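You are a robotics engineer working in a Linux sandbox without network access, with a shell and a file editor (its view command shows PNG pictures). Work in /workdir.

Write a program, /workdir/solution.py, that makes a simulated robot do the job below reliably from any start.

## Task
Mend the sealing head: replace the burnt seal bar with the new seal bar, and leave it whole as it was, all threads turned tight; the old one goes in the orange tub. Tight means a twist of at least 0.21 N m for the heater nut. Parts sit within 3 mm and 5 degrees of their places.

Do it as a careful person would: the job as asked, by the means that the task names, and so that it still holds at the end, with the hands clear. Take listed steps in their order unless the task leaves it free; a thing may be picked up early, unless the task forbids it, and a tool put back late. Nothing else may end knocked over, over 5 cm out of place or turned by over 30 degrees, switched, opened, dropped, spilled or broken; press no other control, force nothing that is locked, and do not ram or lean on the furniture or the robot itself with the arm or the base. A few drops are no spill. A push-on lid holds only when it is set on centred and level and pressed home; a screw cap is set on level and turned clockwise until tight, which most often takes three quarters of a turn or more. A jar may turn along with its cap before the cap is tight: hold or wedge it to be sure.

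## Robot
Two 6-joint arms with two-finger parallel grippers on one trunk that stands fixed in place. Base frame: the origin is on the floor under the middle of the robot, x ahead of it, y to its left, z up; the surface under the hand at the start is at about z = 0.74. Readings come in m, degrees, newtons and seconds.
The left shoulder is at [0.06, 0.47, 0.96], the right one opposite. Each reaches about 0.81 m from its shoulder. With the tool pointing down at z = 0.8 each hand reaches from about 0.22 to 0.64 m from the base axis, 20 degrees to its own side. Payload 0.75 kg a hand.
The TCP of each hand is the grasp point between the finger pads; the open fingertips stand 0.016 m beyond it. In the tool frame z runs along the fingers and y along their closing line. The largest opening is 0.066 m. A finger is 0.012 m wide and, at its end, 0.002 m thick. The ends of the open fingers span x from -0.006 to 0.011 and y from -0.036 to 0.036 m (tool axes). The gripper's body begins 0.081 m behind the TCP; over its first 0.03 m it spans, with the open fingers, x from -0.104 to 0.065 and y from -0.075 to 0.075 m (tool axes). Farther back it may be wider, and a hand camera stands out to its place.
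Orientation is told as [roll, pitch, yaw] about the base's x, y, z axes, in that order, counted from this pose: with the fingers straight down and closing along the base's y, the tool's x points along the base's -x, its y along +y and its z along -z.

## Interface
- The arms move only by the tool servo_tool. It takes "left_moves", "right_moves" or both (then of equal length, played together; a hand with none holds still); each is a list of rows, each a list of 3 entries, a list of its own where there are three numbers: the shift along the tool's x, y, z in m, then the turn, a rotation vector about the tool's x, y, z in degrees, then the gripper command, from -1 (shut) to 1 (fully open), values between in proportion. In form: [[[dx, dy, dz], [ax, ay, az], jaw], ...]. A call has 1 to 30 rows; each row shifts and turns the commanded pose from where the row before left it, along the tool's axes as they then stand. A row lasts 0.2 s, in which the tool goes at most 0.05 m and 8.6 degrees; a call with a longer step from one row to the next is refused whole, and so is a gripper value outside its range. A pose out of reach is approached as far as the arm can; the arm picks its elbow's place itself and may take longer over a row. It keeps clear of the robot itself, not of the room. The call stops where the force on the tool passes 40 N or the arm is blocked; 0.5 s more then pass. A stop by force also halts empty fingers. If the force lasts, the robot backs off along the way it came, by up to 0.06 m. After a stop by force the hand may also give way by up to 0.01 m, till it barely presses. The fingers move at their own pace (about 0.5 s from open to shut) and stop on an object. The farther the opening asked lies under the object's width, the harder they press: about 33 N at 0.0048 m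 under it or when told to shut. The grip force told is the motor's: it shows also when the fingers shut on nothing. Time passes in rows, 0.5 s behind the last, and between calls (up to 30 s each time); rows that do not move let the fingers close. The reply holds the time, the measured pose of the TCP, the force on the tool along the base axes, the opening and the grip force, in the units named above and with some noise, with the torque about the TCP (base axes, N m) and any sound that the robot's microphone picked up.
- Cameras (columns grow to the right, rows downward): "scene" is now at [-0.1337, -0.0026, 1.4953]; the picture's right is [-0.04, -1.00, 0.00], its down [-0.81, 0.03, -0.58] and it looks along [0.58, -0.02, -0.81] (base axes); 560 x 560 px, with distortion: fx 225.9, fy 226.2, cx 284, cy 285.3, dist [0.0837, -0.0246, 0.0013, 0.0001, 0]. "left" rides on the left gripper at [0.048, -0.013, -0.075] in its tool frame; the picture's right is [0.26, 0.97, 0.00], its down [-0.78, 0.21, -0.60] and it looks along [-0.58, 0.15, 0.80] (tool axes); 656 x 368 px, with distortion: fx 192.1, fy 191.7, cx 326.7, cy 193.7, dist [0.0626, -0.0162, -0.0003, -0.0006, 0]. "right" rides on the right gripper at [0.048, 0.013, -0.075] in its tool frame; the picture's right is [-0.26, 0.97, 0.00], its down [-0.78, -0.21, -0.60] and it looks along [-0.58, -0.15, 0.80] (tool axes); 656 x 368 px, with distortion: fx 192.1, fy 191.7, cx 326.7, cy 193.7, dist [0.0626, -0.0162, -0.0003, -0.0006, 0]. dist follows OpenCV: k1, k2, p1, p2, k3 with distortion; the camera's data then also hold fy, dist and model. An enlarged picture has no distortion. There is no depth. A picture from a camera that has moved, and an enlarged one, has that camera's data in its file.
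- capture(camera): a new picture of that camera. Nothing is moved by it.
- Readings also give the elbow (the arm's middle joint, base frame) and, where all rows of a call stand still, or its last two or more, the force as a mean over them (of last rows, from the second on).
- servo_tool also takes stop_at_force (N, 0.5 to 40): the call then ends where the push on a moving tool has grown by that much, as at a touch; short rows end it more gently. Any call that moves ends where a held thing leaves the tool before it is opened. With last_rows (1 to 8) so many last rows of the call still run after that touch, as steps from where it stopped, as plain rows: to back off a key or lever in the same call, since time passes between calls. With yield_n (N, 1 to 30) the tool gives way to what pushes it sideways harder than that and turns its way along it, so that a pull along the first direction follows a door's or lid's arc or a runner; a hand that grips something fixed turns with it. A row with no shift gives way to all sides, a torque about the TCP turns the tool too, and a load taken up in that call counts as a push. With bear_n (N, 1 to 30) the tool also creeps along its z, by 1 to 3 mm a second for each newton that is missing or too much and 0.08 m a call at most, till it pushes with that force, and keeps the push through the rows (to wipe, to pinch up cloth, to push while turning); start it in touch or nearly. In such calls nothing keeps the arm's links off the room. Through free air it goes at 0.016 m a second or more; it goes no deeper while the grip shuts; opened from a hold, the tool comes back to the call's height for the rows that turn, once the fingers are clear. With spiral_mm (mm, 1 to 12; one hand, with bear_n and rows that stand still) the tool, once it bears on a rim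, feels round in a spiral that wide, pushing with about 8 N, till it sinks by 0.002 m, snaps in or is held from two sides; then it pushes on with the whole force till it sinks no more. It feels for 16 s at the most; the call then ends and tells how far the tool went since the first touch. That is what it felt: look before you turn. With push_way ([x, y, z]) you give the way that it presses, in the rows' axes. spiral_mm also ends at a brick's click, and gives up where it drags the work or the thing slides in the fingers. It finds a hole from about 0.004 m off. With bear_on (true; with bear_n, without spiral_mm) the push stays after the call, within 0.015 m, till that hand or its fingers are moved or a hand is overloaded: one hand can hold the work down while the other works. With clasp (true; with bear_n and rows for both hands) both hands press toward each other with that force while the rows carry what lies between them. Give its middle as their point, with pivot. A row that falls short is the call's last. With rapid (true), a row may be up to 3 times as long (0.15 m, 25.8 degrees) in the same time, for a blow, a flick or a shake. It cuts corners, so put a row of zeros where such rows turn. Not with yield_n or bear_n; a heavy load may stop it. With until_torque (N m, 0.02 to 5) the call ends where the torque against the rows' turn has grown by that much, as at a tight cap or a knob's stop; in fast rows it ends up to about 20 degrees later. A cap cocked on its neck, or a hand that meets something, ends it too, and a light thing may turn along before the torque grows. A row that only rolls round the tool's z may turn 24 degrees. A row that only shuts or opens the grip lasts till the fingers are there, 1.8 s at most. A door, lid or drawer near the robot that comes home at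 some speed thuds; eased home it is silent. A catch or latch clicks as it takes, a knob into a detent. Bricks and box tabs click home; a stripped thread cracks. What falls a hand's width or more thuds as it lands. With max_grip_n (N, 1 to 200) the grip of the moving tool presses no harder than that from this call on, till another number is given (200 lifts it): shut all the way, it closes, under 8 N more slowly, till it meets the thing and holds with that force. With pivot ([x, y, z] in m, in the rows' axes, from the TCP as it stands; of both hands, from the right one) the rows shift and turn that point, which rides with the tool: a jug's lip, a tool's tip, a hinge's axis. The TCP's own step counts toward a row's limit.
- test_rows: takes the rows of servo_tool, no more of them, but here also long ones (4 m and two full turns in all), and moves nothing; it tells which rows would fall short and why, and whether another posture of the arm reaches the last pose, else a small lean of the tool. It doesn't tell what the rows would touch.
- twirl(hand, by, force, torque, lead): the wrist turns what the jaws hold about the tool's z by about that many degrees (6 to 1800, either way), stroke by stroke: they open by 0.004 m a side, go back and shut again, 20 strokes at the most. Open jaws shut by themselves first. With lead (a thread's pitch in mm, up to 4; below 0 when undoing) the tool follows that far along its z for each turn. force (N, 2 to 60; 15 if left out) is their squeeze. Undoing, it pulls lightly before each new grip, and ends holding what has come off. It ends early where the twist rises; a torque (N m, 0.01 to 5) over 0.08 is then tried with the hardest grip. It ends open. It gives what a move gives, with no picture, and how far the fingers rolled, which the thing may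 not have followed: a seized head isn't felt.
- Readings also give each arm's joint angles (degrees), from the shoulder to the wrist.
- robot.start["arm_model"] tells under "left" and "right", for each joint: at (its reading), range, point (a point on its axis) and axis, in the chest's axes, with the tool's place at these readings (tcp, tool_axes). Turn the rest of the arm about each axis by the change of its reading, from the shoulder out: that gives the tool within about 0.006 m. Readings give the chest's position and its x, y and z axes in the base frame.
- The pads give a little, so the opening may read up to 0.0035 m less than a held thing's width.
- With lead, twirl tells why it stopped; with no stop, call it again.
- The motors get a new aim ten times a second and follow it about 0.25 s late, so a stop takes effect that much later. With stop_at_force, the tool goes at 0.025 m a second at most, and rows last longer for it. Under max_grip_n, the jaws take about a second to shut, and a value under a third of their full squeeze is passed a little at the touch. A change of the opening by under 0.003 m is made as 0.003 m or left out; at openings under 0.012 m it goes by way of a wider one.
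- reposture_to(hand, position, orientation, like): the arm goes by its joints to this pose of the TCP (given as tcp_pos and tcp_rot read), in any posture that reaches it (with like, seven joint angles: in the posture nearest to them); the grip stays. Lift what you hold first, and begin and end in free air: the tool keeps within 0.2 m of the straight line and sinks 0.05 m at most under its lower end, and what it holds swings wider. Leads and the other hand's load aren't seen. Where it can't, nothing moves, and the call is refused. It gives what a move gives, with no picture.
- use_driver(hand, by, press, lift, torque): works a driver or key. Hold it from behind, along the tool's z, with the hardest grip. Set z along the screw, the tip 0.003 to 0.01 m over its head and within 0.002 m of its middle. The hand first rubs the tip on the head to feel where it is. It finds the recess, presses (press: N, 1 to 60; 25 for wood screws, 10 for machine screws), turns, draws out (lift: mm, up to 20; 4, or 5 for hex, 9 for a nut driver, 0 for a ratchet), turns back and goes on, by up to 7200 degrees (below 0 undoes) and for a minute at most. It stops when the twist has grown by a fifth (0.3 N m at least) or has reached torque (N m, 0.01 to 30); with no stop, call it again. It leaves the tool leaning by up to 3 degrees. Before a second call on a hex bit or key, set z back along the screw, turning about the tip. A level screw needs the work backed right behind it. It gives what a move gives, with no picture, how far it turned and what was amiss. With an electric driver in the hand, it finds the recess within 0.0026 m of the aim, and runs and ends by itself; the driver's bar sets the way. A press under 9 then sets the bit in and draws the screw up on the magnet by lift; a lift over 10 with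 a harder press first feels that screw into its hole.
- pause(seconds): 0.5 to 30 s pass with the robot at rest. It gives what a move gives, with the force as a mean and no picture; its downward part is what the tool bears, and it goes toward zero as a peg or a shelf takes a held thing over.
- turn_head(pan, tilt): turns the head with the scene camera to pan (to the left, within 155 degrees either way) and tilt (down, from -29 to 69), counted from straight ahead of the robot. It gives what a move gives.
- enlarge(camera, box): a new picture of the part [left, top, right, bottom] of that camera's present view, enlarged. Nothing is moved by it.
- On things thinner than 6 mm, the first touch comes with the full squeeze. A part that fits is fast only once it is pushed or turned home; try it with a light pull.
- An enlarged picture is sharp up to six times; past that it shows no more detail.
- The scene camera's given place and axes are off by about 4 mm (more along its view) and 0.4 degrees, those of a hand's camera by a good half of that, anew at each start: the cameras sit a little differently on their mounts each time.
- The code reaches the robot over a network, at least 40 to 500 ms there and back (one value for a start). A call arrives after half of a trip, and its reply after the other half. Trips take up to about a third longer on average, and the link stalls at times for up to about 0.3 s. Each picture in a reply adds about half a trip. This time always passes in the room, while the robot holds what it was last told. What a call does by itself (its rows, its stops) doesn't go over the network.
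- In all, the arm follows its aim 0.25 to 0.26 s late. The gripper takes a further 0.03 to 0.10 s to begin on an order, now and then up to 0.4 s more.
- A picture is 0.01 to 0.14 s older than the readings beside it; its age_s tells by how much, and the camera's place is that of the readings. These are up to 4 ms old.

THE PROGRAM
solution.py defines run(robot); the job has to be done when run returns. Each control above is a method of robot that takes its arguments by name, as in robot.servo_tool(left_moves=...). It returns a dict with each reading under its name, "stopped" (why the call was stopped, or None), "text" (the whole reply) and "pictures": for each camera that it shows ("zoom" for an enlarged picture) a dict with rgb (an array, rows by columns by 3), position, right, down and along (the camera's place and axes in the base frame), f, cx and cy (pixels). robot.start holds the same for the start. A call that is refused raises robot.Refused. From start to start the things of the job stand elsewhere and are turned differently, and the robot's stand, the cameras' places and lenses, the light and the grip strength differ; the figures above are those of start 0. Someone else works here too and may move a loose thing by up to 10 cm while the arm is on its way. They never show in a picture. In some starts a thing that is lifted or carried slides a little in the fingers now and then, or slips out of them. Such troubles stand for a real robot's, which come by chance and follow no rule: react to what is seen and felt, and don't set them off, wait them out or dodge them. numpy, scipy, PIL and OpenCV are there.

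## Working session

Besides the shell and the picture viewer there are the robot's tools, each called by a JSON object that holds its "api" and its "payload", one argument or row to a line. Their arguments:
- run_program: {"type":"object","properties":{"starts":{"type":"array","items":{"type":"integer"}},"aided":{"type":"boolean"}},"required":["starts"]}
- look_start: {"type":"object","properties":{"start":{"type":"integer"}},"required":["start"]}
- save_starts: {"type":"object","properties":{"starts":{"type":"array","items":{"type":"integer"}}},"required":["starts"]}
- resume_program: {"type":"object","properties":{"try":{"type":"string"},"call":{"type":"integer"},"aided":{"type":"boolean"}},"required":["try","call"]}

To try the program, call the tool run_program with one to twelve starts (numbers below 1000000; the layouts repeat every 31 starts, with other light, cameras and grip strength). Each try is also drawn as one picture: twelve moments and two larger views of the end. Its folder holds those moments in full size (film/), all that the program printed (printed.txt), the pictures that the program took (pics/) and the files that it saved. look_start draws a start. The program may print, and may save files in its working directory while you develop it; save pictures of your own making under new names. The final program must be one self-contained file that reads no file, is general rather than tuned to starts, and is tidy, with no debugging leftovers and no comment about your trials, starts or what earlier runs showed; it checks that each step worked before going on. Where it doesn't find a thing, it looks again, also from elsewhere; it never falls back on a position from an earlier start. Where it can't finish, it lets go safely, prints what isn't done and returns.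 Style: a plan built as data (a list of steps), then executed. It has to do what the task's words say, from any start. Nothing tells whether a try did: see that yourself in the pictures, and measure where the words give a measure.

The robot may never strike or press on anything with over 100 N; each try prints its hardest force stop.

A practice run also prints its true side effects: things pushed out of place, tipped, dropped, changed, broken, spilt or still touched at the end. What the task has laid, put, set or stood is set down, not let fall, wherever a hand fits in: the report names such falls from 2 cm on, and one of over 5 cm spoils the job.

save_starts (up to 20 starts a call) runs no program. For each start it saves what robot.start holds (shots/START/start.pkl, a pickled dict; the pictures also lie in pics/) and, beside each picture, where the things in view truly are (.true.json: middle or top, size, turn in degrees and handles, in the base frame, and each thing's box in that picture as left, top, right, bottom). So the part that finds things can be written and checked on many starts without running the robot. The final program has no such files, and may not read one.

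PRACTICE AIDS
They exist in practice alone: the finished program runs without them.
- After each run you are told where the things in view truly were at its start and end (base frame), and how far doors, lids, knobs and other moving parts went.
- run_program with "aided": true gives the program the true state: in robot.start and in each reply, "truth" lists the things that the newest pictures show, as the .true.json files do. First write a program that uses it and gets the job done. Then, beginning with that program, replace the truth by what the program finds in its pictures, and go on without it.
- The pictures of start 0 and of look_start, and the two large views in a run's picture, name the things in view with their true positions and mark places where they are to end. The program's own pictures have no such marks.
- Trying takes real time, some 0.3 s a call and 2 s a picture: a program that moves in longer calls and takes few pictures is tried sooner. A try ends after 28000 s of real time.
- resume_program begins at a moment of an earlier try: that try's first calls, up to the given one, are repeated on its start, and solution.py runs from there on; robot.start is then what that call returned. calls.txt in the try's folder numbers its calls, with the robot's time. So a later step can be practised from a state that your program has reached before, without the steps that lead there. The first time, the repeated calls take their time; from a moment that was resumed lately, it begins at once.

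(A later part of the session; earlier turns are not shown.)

```bash
cd /workdir && cat runs/027_start0/printed.txt | cut -c1-220 | head -300
```

```text
run the right nut down
 [step 12 call 298 t 576.0]
  299 r mv [311. -44. 899.] e [ 1.7  0.5  0.4  0.1 -0.4  0. ] F [ 1. -1. -4.] w 0.0383
  300 see head 0.78 [ 0.5 -0.3  0.1] [0.1 0.1 0.2]
  301 r mv [307. -46. 856.] e [-1.  -0.5 -2.5 -0.3 -0.1 -0.1] F [2. 2. 3.] w 0.0383
  302 see head 0.84 [-1.5  0.8  0. ] [ 0.1 -0.2 -0.1]
  303 r mv [309. -44. 828.] e [-0.9 -0.7 -0.9 -0.1 -0.2  0. ] F [2. 1. 3.] w 0.0383
  305 r st [310. -44. 827.] e [ 0.3 -0.9 -1.4 -0.4  0.   0. ] F [-4. -8. -1.] w 0.0383
  308 see head 0.92 [1.7 2.2 0.6] [-0.4 -0.6 -0.1]
  309 seat right nut rise 7.0 0.69 [-0.7 -0.2  0.8] [-0.  -0.   0.1]
      in hand [-0.1  0.6 18.9]
  311 r st [314. -45. 830.] e [ 0.4  0.2  1.1 -0.4  0.4  0. ] F [-2. -4. -2.] w 0.0383
  313 r roll [312.7 -43.5 829.1] q6 -162 F [2. 4. 1.] Tz 0.04 w 0.0281 
  316 see head 0.92 [ 0. -0.  0.] [-0.1 -0.2  0.1]
  317 seat right nut rise 5.9 0.71 [-0.2 -0.3  0.7] [ 0. -0. -0.]
      in hand [-0.6  1.4 22.7]
  318 r st [314. -45. 828.] e [-0.1 -0.4 -0.3 -0.4  0.2  0.4] F [ 2.  4. -1.] w 0.038
  320 r roll [312.9 -45.2 827.3] q6 -161 F [-4. -4. -0.] Tz 0.05 w 0.0281 
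  323 see head 0.90 [ 0.1  0.1 -0. ] [-0.1 -0.2  0.2]
  324 seat right nut rise 5.1 0.75 [-0.  -0.3  0.3] [0.1 0.  0. ]
      in hand [ 1.1  0.1 22.1]
  327 r st [316. -44. 828.] e [ 1.3  0.5  0.7  0.1 -0.  -0.1] F [1. 3. 0.] w 0.0383
  329 r roll [313.9 -43.1 827.8] q6 -161 F [-2. -0. -1.] Tz 0.03 w 0.0284 
  332 see head 0.91 [ 0.3  0.4 -0. ] [-0.  -0.   0.2]
  333 seat right nut rise 4.2 0.71 [-0.1 -0.4  0.2] [-0. -0.  0.]
      in hand [-1.7  2.8 24. ]
  336 r st [313. -45. 826.] e [-1.3  0.7 -0.8  0.2  0.3 -0.3] F [ 2.  4. -0.] w 0.0383
  338 r roll [313.8 -44.2 826.4] q6 -162 F [-2. -1. -0.] Tz 0.01 w 0.0284 
  341 see head 0.93 [-0.3  0.   0.1] [-0. -0.  0.]
  342 seat right nut rise 3.1 0.69 [ 0.2 -0.5  0. ] [-0.  0. -0.]
      in hand [-1.5  2.1 25.4]
  344 r st [315. -46. 827.] e [ 0.3 -0.5  0.2 -0.2 -0.4 -0.2] F [ 3.  6. -0.] w 0.0383
  346 r roll [313.6 -44.9 825.5] q6 -161 F [ 0.  1. -0.] Tz 0.1 w 0.0284 
  349 see head 0.92 [0.3 0.3 0. ] [-0.1  0.   0.1]
  350 seat right nut rise 2.0 0.59 [ 0.  -0.5  0.1] [ 0. -0.  0.]
      in hand [ 0.5  0.9 24.1]
  353 r st [316. -47. 825.] e [ 1.5 -1.5 -1.1  0.1 -0.1 -0.2] F [ 3.  7. -0.] w 0.0383
  355 r roll [314.  -45.9 825. ] q6 -162 F [1. 3. 3.] Tz 0.04 w 0.0281 
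  358 see head 0.69 [-0.4  0.1 -0.4] [-0.   0.   0.5]
  359 seat right nut rise 0.9 0.61 [-0.  -0.5  0.4] [ 0.  0. -0.]
      in hand [ 1.3  2.2 24.5]
  360 r mv [313. -47. 855.] e [ 0.2  0.3  4.4  0.2 -0.1  0. ] F [-1. -1. -5.] w 0.038
set the left nut on its stud
 [step 13 call 360 t 682.1]
  361 r mv [314. -46. 871.] e [ 0.1  0.2  1.1  0.1 -0.   0. ] F [ 0. -1. -4.] w 0.038
  362 r mv [ 283. -438.  952.] e [ 3.3  2.3  1.5  0.7 -0.2 -0.1] F [6. 0. 0.] w 0.038
  365 locate left nut 1.21 [411. 192. 743.]
  366 l mv [409. 196. 849.] e [-1.4  4.   0.9  0.2  0.   0.3] F [-7.  4.  0.] w 0.0485
  367 see left nut 0.77 [ 1.7  2.1 -1.5] [0.4 0.3 1.6]
  368 l mv [415. 190. 795.] e [ 1.6 -2.6  3.4 -0.3 -0.2 -0.3] F [ 0. -1.  3.] w 0.0485
  369 see left nut 0.87 [ 0.8  0.  -1.2] [0.3 0.3 1.8]
  370 l mv [413. 192. 761.] e [-0.9 -0.5 -0.  -0.2 -0.1  0. ] F [ 0. -1.  2.] w 0.0485
  371 l st [414. 192. 760.] e [-0.7  0.2 -0.7  0.  -0.2  0. ] F [-2.  2.  1.] w 0.0485
  373 l mv [413. 193. 855.] e [-0.6 -0.1  0.8  0.1  0.1 -0. ] F [ 0. -0. -5.] w 0.0281
  374 load 0.79 [-1.  -1.2 -0.1] [ 0.   0.2 -0. ]
      held [-1.6 -1.2 19.3] tilt 0.2
  375 l mv [401.  23. 852.] e [ 0.2  0.1 -3.3 -0.  -0.1  0.3] F [-8. 11. -1.] w 0.0281
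  376 see head 0.69 [-4.8 -1.2  0.2] [-0.4  0.1  1.4]
  377 l mv [406.  26. 844.] e [ 2.3 -0.3  0.6 -0.  -0.  -0.1] F [-0. -2.  3.] w 0.0281
  378 load 0.79 [-0.1  1.   0.8] [-0.   0.8 -0. ]
      held [-1.5 -0.3 20.1] tilt 1.0
  379 see head 0.74 [-0.5 -0.2 -0.4] [-0.1  0.5  0.1]
  385 l st [402.  26. 841.] e [-0.6  0.6  0.   0.2  0.1 -0.4] F [ 2. -3. -4.] w 0.0281
  386 l mv! [403.  25. 834.] e [ 0.4 -0.3  5.4  0.1 -0.3 -0.3] F [-1.  1. 11.] w 0.0281
  388 load 0.75 [ 0.1  0.8 -2.1] [-0.   0.4 -0. ]
      held [-1.3  0.5 18.1] tilt 1.4
  389 see head 0.73 [-0.4  0.   0. ] [-0.1  0.2  0.1]
  390 l mv [403.  23. 838.] e [-0.1  0.1 -1.9  0.2  0.1 -0. ] F [ 1. -0. -5.] w 0.0281
  391 l mv [402.  26. 839.] e [ 1.   1.  -2.6  0.3  0.3  0.2] F [  8. -10.  -4.] w 0.0281
  392 load 0.68 [ 0.  -1.1  1.3] [ 0.   0.2 -0. ]
      held [-1.1 -0.6 19.4] tilt 1.6
  393 see head 0.76 [ 0.1 -0.2 -0.1] [ 0.1  0.1 -0. ]
  397 l st [401.  24. 840.] e [ 0.1  0.4  0.1 -0.  -0.4  0.3] F [  9. -13.  -3.] w 0.0281
  398 l mv! [401.  25. 827.] e [ 0.   1.5 -1.6  0.2 -0.1 -0.2] F [-3.  4.  1.] w 0.0281
  399 l mv! [401.  25. 827.] e [ 0.1  1.4  3.3  0.2 -0.1 -0.2] F [-2.  6.  8.] w 0.0281
  401 load 0.58 [ 0.   0.1 -0.4] [-0.   0.4  0. ]
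      held [-1.  -0.5 19.1] tilt 2.0
  402 see head 0.73 [-0.1 -0.2  0.2] [ 0.  -0.1  0.2]
  405 l mv [400.  25. 856.] e [-1.  -0.3  0.2 -0.1 -0.  -0.2] F [ 2. -2. -4.] w 0.038
  406 see head 0.77 [-0.1  0.3 -0.3] [ 0.   0.4 -0.1]
  407 seat left nut rise 7.0 0.63 [-0.6 -0.6 -0.3] [ 0.1 -0.1 -0. ]
      in hand [-0.6  0.3 49.8]
run the left nut down
 [step 14 call 407 t 749.5]
  408 l mv [397.  20. 899.] e [-0.6 -1.7  0.2  0.1 -0.1 -0.2] F [ 0. -1. -4.] w 0.038
  409 see head 0.68 [ 0.7 -0.2  0.4] [-0.2 -0.3 -0.1]
  410 l mv [398.  23. 859.] e [-0.6  1.5 -0.   0.2  0.2  0.3] F [-1. -2.  4.] w 0.038
  411 see head 0.77 [-0.3 -0.3 -0.5] [0.  0.2 0.1]
  412 l mv [399.  25. 828.] e [ 0.9  3.  -0.3  0.2 -0.   0.3] F [ 1. -1.  4.] w 0.038
  415 l st [397.  22. 828.] e [-0.5  0.2 -1.1  0.2 -0.3  0.1] F [-5.  9. -0.] w 0.038
  418 see head 0.63 [-2.5 -0.9  0.3] [-0.7 -0.9  0. ]
  419 seat left nut rise 7.0 0.71 [-0.3 -1.   0.5] [ 0.2 -0.   0. ]
      in hand [-4.  -3.7 23.2]
  420 l st [404.  24. 829.] e [ 0.3 -0.2  0.2 -0.3 -0.4 -0.1] F [ 4. -6. -1.] w 0.038
  422 l roll [402.8  23.8 828.4] q6 -161 F [-6.  7.  0.] Tz 0.03 w 0.0284 
  425 see head 0.66 [-0.1  0.1  0.2] [-0.1 -0.2 -0.1]
  426 seat left nut rise 5.9 0.66 [-0.1 -0.9  0.9] [ 0.1  0.  -0. ]
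      in hand [-0.8 -0.9 23.2]
  428 l st [404.  24. 829.] e [ 0.4 -0.5  0.3 -0.   0.1 -0. ] F [-0.  2.  2.] w 0.0383
  430 l roll [403.4  23.9 828.5] q6 -161 F [-3.  3. -0.] Tz 0.02 w 0.0284 
  433 see head 0.66 [ 0.6 -0.4 -0.4] [-0.2 -0.2  0.1]
  434 seat left nut rise 5.2 0.69 [-0.3 -0.9  0.9] [ 0.2 -0.   0. ]
      in hand [-1.5 -1.3 25.4]
  437 l st [404.  24. 828.] e [-0.1  0.1 -0.2  0.  -0.2 -0.2] F [ 1. -2. -0.] w 0.0383
  439 l roll [403.1  24.3 827.2] q6 -161 F [ 2. -4.  2.] Tz 0.05 w 0.0284 
  442 see head 0.67 [-0.4 -0.6  0.5] [-0.2 -0.   0.3]
  443 seat left nut rise 4.5 0.68 [ 0.  -0.8  0.4] [ 0.2 -0.   0. ]
      in hand [-1.4 -1.1 23.8]
  446 l st [403.  24. 828.] e [-1.1 -0.4  0.8  0.1 -0.1 -0.2] F [-2.  5. -2.] w 0.0383
  448 l roll [403.   24.2 828.3] q6 -162 F [-4.  5.  0.] Tz 0.0 w 0.0281 
  451 see head 0.63 [-0.3 -0.2  0.1] [0.1 0.1 0.3]
  452 seat left nut rise 3.6 0.64 [-0.1 -0.6  0.3] [ 0.1 -0.  -0. ]
      in hand [-1.5 -0.1 27.9]
  454 l st [403.  25. 827.] e [ 0.3  0.5  0.   0.1 -0.4  0.1] F [ 4. -6. -1.] w 0.038
  456 l roll [402.7  24.  826.6] q6 -161 F [ 0. -2.  0.] Tz 0.04 w 0.0281 
  459 see head 0.64 [-0.2  0.1  0.1] [0.  0.1 0. ]
  460 seat left nut rise 2.6 0.57 [-0.  -0.2  0.6] [0.1 0.  0. ]
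      in hand [-0.4 -0.5 25.2]
  462 l st [403.  24. 825.] e [-0.3  0.6 -1.4  0.  -0.2 -0.2] F [ 2. -2.  3.] w 0.0383
  464 l roll [400.9  25.1 823. ] q6 -162 F [-4.  5.  0.] Tz 0.04 w 0.0281 
  467 see head 0.66 [ 1.7 -1.9 -0.9] [-0.2 -0.5  0.5]
  468 seat left nut rise 1.8 0.56 [-0.7 -0.6  0.6] [ 0.1 -0.  -0. ]
      in hand [-0.  -0.  21.9]
  469 l mv [403.  24. 851.] e [ 0.8 -0.7  1.9 -0.3 -0.2  0.1] F [-0. -0. -4.] w 0.0383
tighten the left nut
 [step 15 call 469 t 856.0]
  470 l mv [403.  23. 899.] e [ 0.9 -2.   3.2 -0.4 -0.1 -0. ] F [ 2. -4. -4.] w 0.0383
  471 see head 0.77 [-0.9  3.5  0.6] [0.9 0.6 0.2]
  472 l mv [397.  25. 857.] e [-2.1  0.3  1.2  0.2  0.1 -0.2] F [ 1. -1.  2.] w 0.0383
  473 see head 0.76 [ 0.9 -0.2 -0.4] [0.2 0.4 0.1]
  474 l mv [397.  24. 825.] e [ 0.5  0.9 -1.3  0.1 -0.1  0.1] F [ 1. -2.  2.] w 0.0383
  477 l st [396.  23. 827.] e [ 0.  -0.2  1.2  0.3  0.2 -0.3] F [-7.  9. -0.] w 0.0383
  480 see head 0.66 [-2.7 -1.3  0. ] [-0.8 -0.4 -0.1]
  481 seat left nut rise 2.4 0.64 [-0.4 -0.4 -0.5] [ 0. -0. -0.]
      in hand [-2.7 -2.  27. ]
  483 l st [400.  25. 825.] e [-0.6 -0.2 -0.6 -0.4  0.  -0.1] F [ 5. -6.  1.] w 0.0383
0.05 151.4 -0.5 None [(-138.0, 0), (-138.0, 0), (15.0, 0), (-156.0, 0)]
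0.07 143.4 -0.5 None [(-138.0, 0), (-138.0, 0), (7.0, 0), (-156.0, 0)]
0.04 135.5 -0.6 None [(-138.0, 0), (-138.0, 0), (-1.0, 0), (-156.0, 0)]
0.07 127.5 -0.6 None [(-138.0, 0), (-138.0, 0), (-9.0, 0), (-156.0, 0)]
0.03 119.7 -0.9 None [(-138.0, 0), (-138.0, 0), (-16.0, 0), (-156.0, 0)]
0.02 111.3 -0.4 None [(-138.0, 0), (-138.0, 0), (-25.0, 0), (-156.0, 0)]
0.04 103.2 -0.4 None [(-138.0, 0), (-138.0, 0), (-33.0, 0), (-156.0, 0)]
0.09 95.2 -0.4 None [(-138.0, 0), (-138.0, 0), (-41.0, 0), (-156.0, 0)]
0.05 87.2 -0.4 None [(-138.0, 0), (-138.0, 0), (-49.0, 0), (-156.0, 0)]
0.02 79.3 -0.5 None [(-138.0, 0), (-138.0, 0), (-57.0, 0), (-156.0, 0)]
0.09 71.6 -0.8 None [(-138.0, 0), (-138.0, 0), (-64.0, 0), (-156.0, 0)]
0.06 63.3 -0.5 None [(-138.0, 0), (-138.0, 0), (-73.0, 0), (-156.0, 0)]
0.04 55.4 -0.5 None [(-138.0, 0), (-138.0, 0), (-80.0, 0), (-156.0, 0)]
0.07 47.6 -0.8 None [(-138.0, 0), (-138.0, 0), (-88.0, 0), (-156.0, 0)]
0.04 39.6 -0.7 None [(-138.0, 0), (-138.0, 0), (-96.0, 0), (-156.0, 0)]
0.07 31.4 -0.6 None [(-138.0, 0), (-138.0, 0), (-104.0, 0), (-156.0, 0)]
0.06 23.5 -0.7 None [(-138.0, 0), (-138.0, 0), (-112.0, 0), (-156.0, 0)]
0.03 15.2 -0.4 None [(-138.0, 0), (-138.0, 0), (-120.0, 0), (-156.0, 0)]
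0.03 7.3 -0.5 None [(-138.0, 0), (-138.0, 0), (-128.0, 0), (-156.0, 0)]
0.08 -0.6 -0.5 None [(-138.0, 0), (-138.0, 0), (-136.0, 0), (-156.0, 0)]
0.02 -8.7 -0.4 None [(-138.0, 0), (-138.0, 0), (-144.0, 0), (-156.0, 0)]
0.09 -16.6 -0.6 None [(-138.0, 0), (-138.0, 0), (-152.0, 0), (-156.0, 0)]
0.04 -24.4 -0.7 None [(-138.0, 0), (-138.0, 0), (-160.0, 0), (-156.0, 0)]
0.09 -32.6 -0.5 None [(-138.0, 0), (-138.0, 0), (-168.0, 0), (-156.0, 0)]
0.02 -40.7 -0.4 None [(-138.0, 0), (-138.0, 0), (-176.0, 0), (-156.0, 0)]
0.04 -48.7 -0.5 None [(-138.0, 0), (-138.0, 0), (176.0, 0), (-156.0, 0)]
0.07 -56.4 -0.7 None [(-138.0, 0), (-138.0, 0), (168.0, 0), (-156.0, 0)]
0.06 -64.7 -0.5 None [(-138.0, 0), (-138.0, 0), (160.0, 0), (-156.0, 0)]
0.08 -72.2 -0.9 None [(-138.0, 0), (-138.0, 0), (152.0, 0), (-156.0, 0)]
0.09 -80.4 -0.7 None [(-138.0, 0), (-138.0, 0), (144.0, 0), (-156.0, 0)]
0.06 -88.6 -0.5 None [(-138.0, 0), (-138.0, 0), (136.0, 0), (-156.0, 0)]
0.05 -96.4 -0.7 None [(-138.0, 0), (-137.0, 0), (128.0, 0), (-156.0, 0)]
0.08 -104.6 -0.5 None [(-138.0, 0), (-137.0, 0), (120.0, 0), (-156.0, 0)]
0.08 -112.5 -0.7 None [(-138.0, 0), (-137.0, 0), (112.0, 0), (-156.0, 0)]
0.12 -120.4 -0.7 None [(-138.0, 0), (-137.0, 0), (104.0, 0), (-156.0, 0)]
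0.15 -128.4 -0.7 None [(-138.0, 0), (-137.0, 1), (96.0, 0), (-156.0, 0)]
0.1 -131.4 -0.8 None [(-138.0, 0), (-137.0, 1), (93.0, 0), (-156.0, 0)]
0.21 -138.9 -1.3 None [(-138.0, 0), (-137.0, 1), (88.0, 0), (-156.0, 0)]
0.2 -142.1 -1.0 None [(-138.0, 0), (-137.0, 1), (86.0, 0), (-156.0, 0)]
0.21 -145.1 -1.0 None [(-138.0, 0), (-137.0, 1), (84.0, 0), (-156.0, 0)]
0.26 -148.0 -1.1 None [(-138.0, 0), (-137.0, 1), (83.0, 0), (-156.0, 0)]
0.22 -150.9 -1.3 None [(-138.0, 0), (-137.0, 1), (81.0, 0), (-156.0, 0)]
  530 see head 0.66 [-0.1  0.2  0.4] [ 0.3 -0.4  0.6]
  531 seat left nut rise 2.2 0.68 [ 0.1  0.  -1.5] [-0.   0.1 -0. ]
      in hand [-0.1 -1.2 24.5]
  534 l st [401.  27. 825.] e [-0.   0.5 -0.3  0.2  0.   0.3] F [ 1. -1.  0.] w 0.0383
0.29 153.1 -1.8 None [(-138.0, 0), (-137.0, 1), (80.0, 0), (-156.0, 0)]
0.33 149.7 -1.4 None [(-138.0, 0), (-137.0, 1), (78.0, 0), (-156.0, 0)]
0.25 147.0 -1.6 None [(-138.0, 0), (-137.0, 1), (77.0, 0), (-156.0, 0)]
0.25 143.5 -1.2 None [(-138.0, 0), (-137.0, 1), (75.0, 0), (-156.0, 0)]
0.27 141.1 -1.7 None [(-138.0, 0), (-137.0, 1), (74.0, 0), (-156.0, 0)]
0.25 137.7 -1.4 None [(-138.0, 0), (-137.0, 1), (73.0, 0), (-156.0, 0)]
0.27 134.8 -1.4 None [(-138.0, 0), (-137.0, 1), (72.0, 0), (-156.0, 0)]
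0.35 131.8 -1.5 None [(-138.0, 0), (-137.0, 1), (71.0, 0), (-156.0, 0)]
0.32 129.2 -1.9 None [(-138.0, 0), (-137.0, 1), (69.0, 0), (-156.0, 0)]
0.38 126.3 -1.9 None [(-138.0, 0), (-137.0, 1), (68.0, 0), (-156.0, 0)]
  549 see head 0.67 [-0.5  1.2 -0.2] [ 0.3 -0.1 -0.2]
  550 seat left nut rise 1.4 0.73 [ 0.4 -0.2 -0.4] [ 0.1  0.  -0. ]
      in hand [-1.7 -0.4 24.1]
  551 l mv [400.  25. 848.] e [-0.3  0.  -1.8 -0.1 -0.  -0. ] F [ 1.  0. -4.] w 0.0383
tighten the right nut
 [step 16 call 551 t 979.1]
  552 l mv [400.  26. 869.] e [ 0.   0.1 -0.9 -0.  -0.1 -0.1] F [ 0. -0. -4.] w 0.0383
  553 l mv [278. 439. 951.] e [-1.8 -0.9  0.8 -0.4 -0.5 -0.1] F [ 6. -1. -1.] w 0.0383
  554 r mv [319. -48. 895.] e [-1.6 -2.6 -0.5 -0.2  0.  -0.3] F [-4. -8. -1.] w 0.038
  555 see head 0.80 [ 2.9 -3.8 -0.2] [ 0.2  0.2 -0.8]
  556 r mv [314. -45. 855.] e [-0.6 -0.7 -0.6 -0.3  0.1 -0.1] F [2. 2. 2.] w 0.038
  557 see head 0.82 [-0.3 -0.2  0. ] [-0.  -0.1  0.1]
  558 r mv [314. -44. 826.] e [-0.8 -0.1  0.3 -0.   0.1  0.2] F [0. 2. 2.] w 0.038
  558 r st [314. -44. 826.] e [-0.8 -0.1  0.3 -0.   0.1  0.2] F [0. 2. 2.] w 0.038
  561 see head 0.81 [1.3 2.2 1. ] [-0.  -0.4 -0.1]
  562 seat right nut rise 1.3 0.68 [ 0.5 -0.9 -1. ] [ 0.  0. -0.]
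      in hand [-1.3  2.2 24.8]
  565 r st [316. -45. 825.] e [ 0.2 -1.  -0.4 -0.4  0.2  0. ] F [-0.  1. -1.] w 0.038
0.11 152.6 -1.1 None [(-138.0, 0), (-137.0, 1), (68.0, 0), (-163.0, 0)]
0.09 144.6 -1.0 None [(-138.0, 0), (-137.0, 0), (68.0, 0), (-171.0, 0)]
0.15 136.5 -1.0 None [(-138.0, 0), (-137.0, 0), (68.0, 0), (-179.0, 0)]
0.1 133.4 -0.9 None [(-138.0, 0), (-137.0, 0), (68.0, 0), (178.0, 0)]
0.13 125.6 -1.1 None [(-138.0, 0), (-137.0, 0), (68.0, 0), (170.0, 0)]
0.1 122.5 -0.9 None [(-138.0, 0), (-137.0, 0), (68.0, 0), (167.0, 0)]
0.14 114.7 -1.2 None [(-138.0, 0), (-137.0, 0), (68.0, 0), (159.0, 0)]
0.14 111.7 -1.1 None [(-138.0, 0), (-137.0, 0), (68.0, 0), (156.0, 0)]
0.12 108.7 -1.1 None [(-138.0, 0), (-137.0, 0), (68.0, 0), (153.0, 0)]
0.21 101.0 -1.5 None [(-138.0, 0), (-137.0, 0), (68.0, 0), (146.0, 0)]
0.18 97.4 -0.9 None [(-138.0, 0), (-137.0, 0), (68.0, 0), (142.0, 0)]
0.15 94.5 -0.9 None [(-138.0, 0), (-137.0, 0), (68.0, 0), (139.0, 0)]
0.14 91.5 -0.9 None [(-138.0, 0), (-137.0, 0), (68.0, 0), (136.0, 0)]
0.11 88.5 -0.9 None [(-138.0, 0), (-137.0, 0), (68.0, 0), (133.0, 0)]
0.22 81.0 -1.5 None [(-138.0, 0), (-137.0, 0), (68.0, 0), (126.0, 0)]
0.14 77.8 -1.3 None [(-138.0, 0), (-137.0, 0), (68.0, 0), (123.0, 0)]
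0.2 75.2 -1.7 None [(-138.0, 0), (-137.0, 0), (68.0, 0), (120.0, 0)]
0.2 72.0 -1.5 None [(-138.0, 0), (-137.0, 0), (68.0, 0), (117.0, 0)]
0.24 69.3 -1.8 None [(-138.0, 0), (-137.0, 0), (68.0, 0), (114.0, 0)]
0.19 65.9 -1.3 None [(-138.0, 0), (-137.0, 0), (68.0, 0), (111.0, 0)]
0.24 63.3 -1.7 None [(-138.0, 0), (-137.0, 0), (68.0, 0), (108.0, 0)]
0.27 60.4 -1.8 None [(-138.0, 0), (-137.0, 0), (68.0, 0), (106.0, 0)]
0.22 56.9 -1.4 None [(-138.0, 0), (-137.0, 0), (68.0, 0), (102.0, 0)]
0.29 54.4 -1.8 None [(-138.0, 0), (-137.0, 0), (68.0, 0), (100.0, 0)]
0.25 51.5 -1.9 None [(-138.0, 0), (-137.0, 0), (68.0, 0), (97.0, 0)]
0.25 48.1 -1.6 None [(-138.0, 0), (-137.0, 0), (68.0, 0), (95.0, 0)]
0.24 44.8 -1.3 None [(-138.0, 0), (-137.0, 0), (68.0, 0), (94.0, 0)]
0.24 42.3 -1.8 None [(-138.0, 0), (-137.0, 0), (68.0, 0), (93.0, 0)]
0.26 39.1 -1.6 None [(-138.0, 0), (-137.0, 0), (68.0, 0), (92.0, 0)]
0.24 36.4 -1.8 None [(-138.0, 0), (-137.0, 0), (68.0, 0), (90.0, 0)]
0.28 33.2 -1.7 None [(-138.0, 0), (-137.0, 0), (68.0, 0), (89.0, 0)]
0.33 30.4 -1.8 None [(-138.0, 0), (-137.0, 0), (68.0, 0), (87.0, 0)]
0.28 27.6 -2.0 None [(-138.0, 0), (-138.0, 0), (68.0, 0), (85.0, 0)]
0.3 24.3 -1.8 None [(-138.0, 0), (-138.0, 0), (68.0, 0), (83.0, 0)]
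0.3 21.3 -1.8 None [(-138.0, 0), (-138.0, 0), (68.0, 0), (80.0, 0)]
0.31 18.4 -1.8 None [(-138.0, 0), (-138.0, 0), (68.0, 0), (77.0, 0)]
0.34 15.2 -1.7 None [(-138.0, 0), (-138.0, 0), (68.0, 0), (74.0, 0)]
0.33 12.3 -1.7 None [(-138.0, 0), (-138.0, 0), (68.0, 0), (72.0, 0)]
0.36 9.5 -1.9 None [(-138.0, 0), (-138.0, 0), (68.0, 0), (69.0, 0)]
  609 see head 0.87 [-1.  -1.9 -1.1] [ 0.6  0.4 -0.2]
  610 seat right nut rise 0.8 0.70 [ 0.6 -0.1  0.1] [ 0.   0.1 -0. ]
      in hand [-3.6  0.6 25.3]
  611 r mv [312. -44. 854.] e [-0.2  1.2  2.4  0.1 -0.   0.1] F [-0. -1. -4.] w 0.0383
tighten the left nut
 [step 17 call 611 t 1071.4]
  612 r mv [313. -43. 872.] e [ 0.3  0.5  1.6  0.1 -0.   0. ] F [-1. -0. -4.] w 0.0383
  613 r mv [ 282. -438.  949.] e [ 2.3  2.1 -0.6  0.3 -0.2  0.4] F [ 6.  1. -0.] w 0.0383
  614 l mv [396.  30. 892.] e [ 0.7  1.3 -3.5  0.3  0.4  0.2] F [-8. 10. -2.] w 0.0383
  615 see head 0.74 [-0.9  7.   0. ] [0.2 0.6 1.2]
  616 l mv [397.  24. 856.] e [ 0.2 -0.3  0.6 -0.   0.1 -0. ] F [ 2. -2.  2.] w 0.0383
  617 see head 0.73 [ 0.3  0.4 -0.2] [0.6 0.3 0.2]
  618 l mv [393.  24. 826.] e [-0.1 -1.1  0.6  0.  -0.1 -0. ] F [ 2. -1.  4.] w 0.0383
  621 l st [393.  25. 826.] e [ 0.1 -0.3  0.7  0.5 -0.1 -0.1] F [-6.  9.  1.] w 0.0383
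  624 see head 0.62 [-2.6 -0.8  0.5] [-0.7 -0.4 -0.1]
  625 seat left nut rise 1.0 0.70 [-0.3 -0.  -0.3] [-0.1  0.  -0. ]
      in hand [-1.  -0.9 24. ]
  626 l st [398.  25. 825.] e [ 0.4 -0.6  0.2 -0.3 -0.1 -0.2] F [ 2. -3. -1.] w 0.0383
0.35 152.4 -1.8 None [(-138.0, 0), (-138.0, 0), (68.0, 0), (68.0, 0)]
0.29 148.9 -1.3 None [(-138.0, 0), (-138.0, 0), (68.0, 0), (68.0, 0)]
0.3 146.1 -1.5 None [(-138.0, 0), (-138.0, 0), (68.0, 0), (68.0, 0)]
0.25 143.2 -1.7 None [(-138.0, 0), (-138.0, 0), (68.0, 0), (68.0, 0)]
0.34 140.2 -1.6 None [(-138.0, 0), (-138.0, 0), (67.0, 0), (68.0, 0)]
0.4 137.5 -1.9 None [(-138.0, 0), (-138.0, 0), (67.0, 0), (68.0, 0)]
  637 see head 0.71 [-0.6  0.5 -0.4] [ 0.   0.1 -0. ]
  638 seat left nut rise 0.9 0.77 [-0.1 -0.4 -0.4] [ 0.  0. -0.]
      in hand [-2.4 -0.2 26.6]
  639 l mv [397.  23. 851.] e [-0.2 -0.5 -1.3  0.2  0.1  0. ] F [ 1.  0. -4.] w 0.038
push the head back to its place
 [step 18 call 639 t 1114.4]
  640 l mv [397.  23. 870.] e [ 0.2 -0.7 -0.4 -0.   0.  -0.1] F [ 0. -0. -3.] w 0.038
  641 l mv [276. 438. 949.] e [-4.  -2.  -0.9 -0.2 -0.5  0.3] F [ 5. -2. -0.] w 0.038
  645 l mv [360.  -9. 890.] e [ 2.3  1.5 -2.4 -0.2 -0.2 -0.1] F [-7. 12. -2.] w 0.038
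  646 see head 0.74 [2.7 0.8 0. ] [0.7 0.3 0.3]
  647 l mv [354. -13. 842.] e [ 1.9 -1.2  0.3  0.   0.  -0.1] F [ 1. -1.  3.] w 0.038
  648 see head 0.79 [0.2 0.4 0.1] [ 0.1 -0.2 -0.1]
  649 l mv [352. -11. 805.] e [-0.4 -0.7 -0.2 -0.1 -0.2  0.3] F [ 1. -1.  2.] w 0.038
  649 l st [352. -11. 805.] e [-0.4 -0.7 -0.2 -0.1 -0.2  0.3] F [ 1. -1.  2.] w 0.038
  660 l mv [458.  84. 851.] e [-1.2 -0.4 -3.3  0.   0.1 -0.2] F [ 0. -1. -4.] w 0.0396
  661 see head 0.79 [1.4 1.4 0. ] [-0.2 -0.1  0.1]
  662 l mv [459.  83. 868.] e [ 0.4 -0.1 -2.3  0.1  0.1  0.1] F [ 1. -1. -4.] w 0.0396
  663 l mv [278. 438. 950.] e [-2.2 -2.5 -0.  -0.2 -0.1 -0.3] F [ 6. -2. -1.] w 0.0396
```

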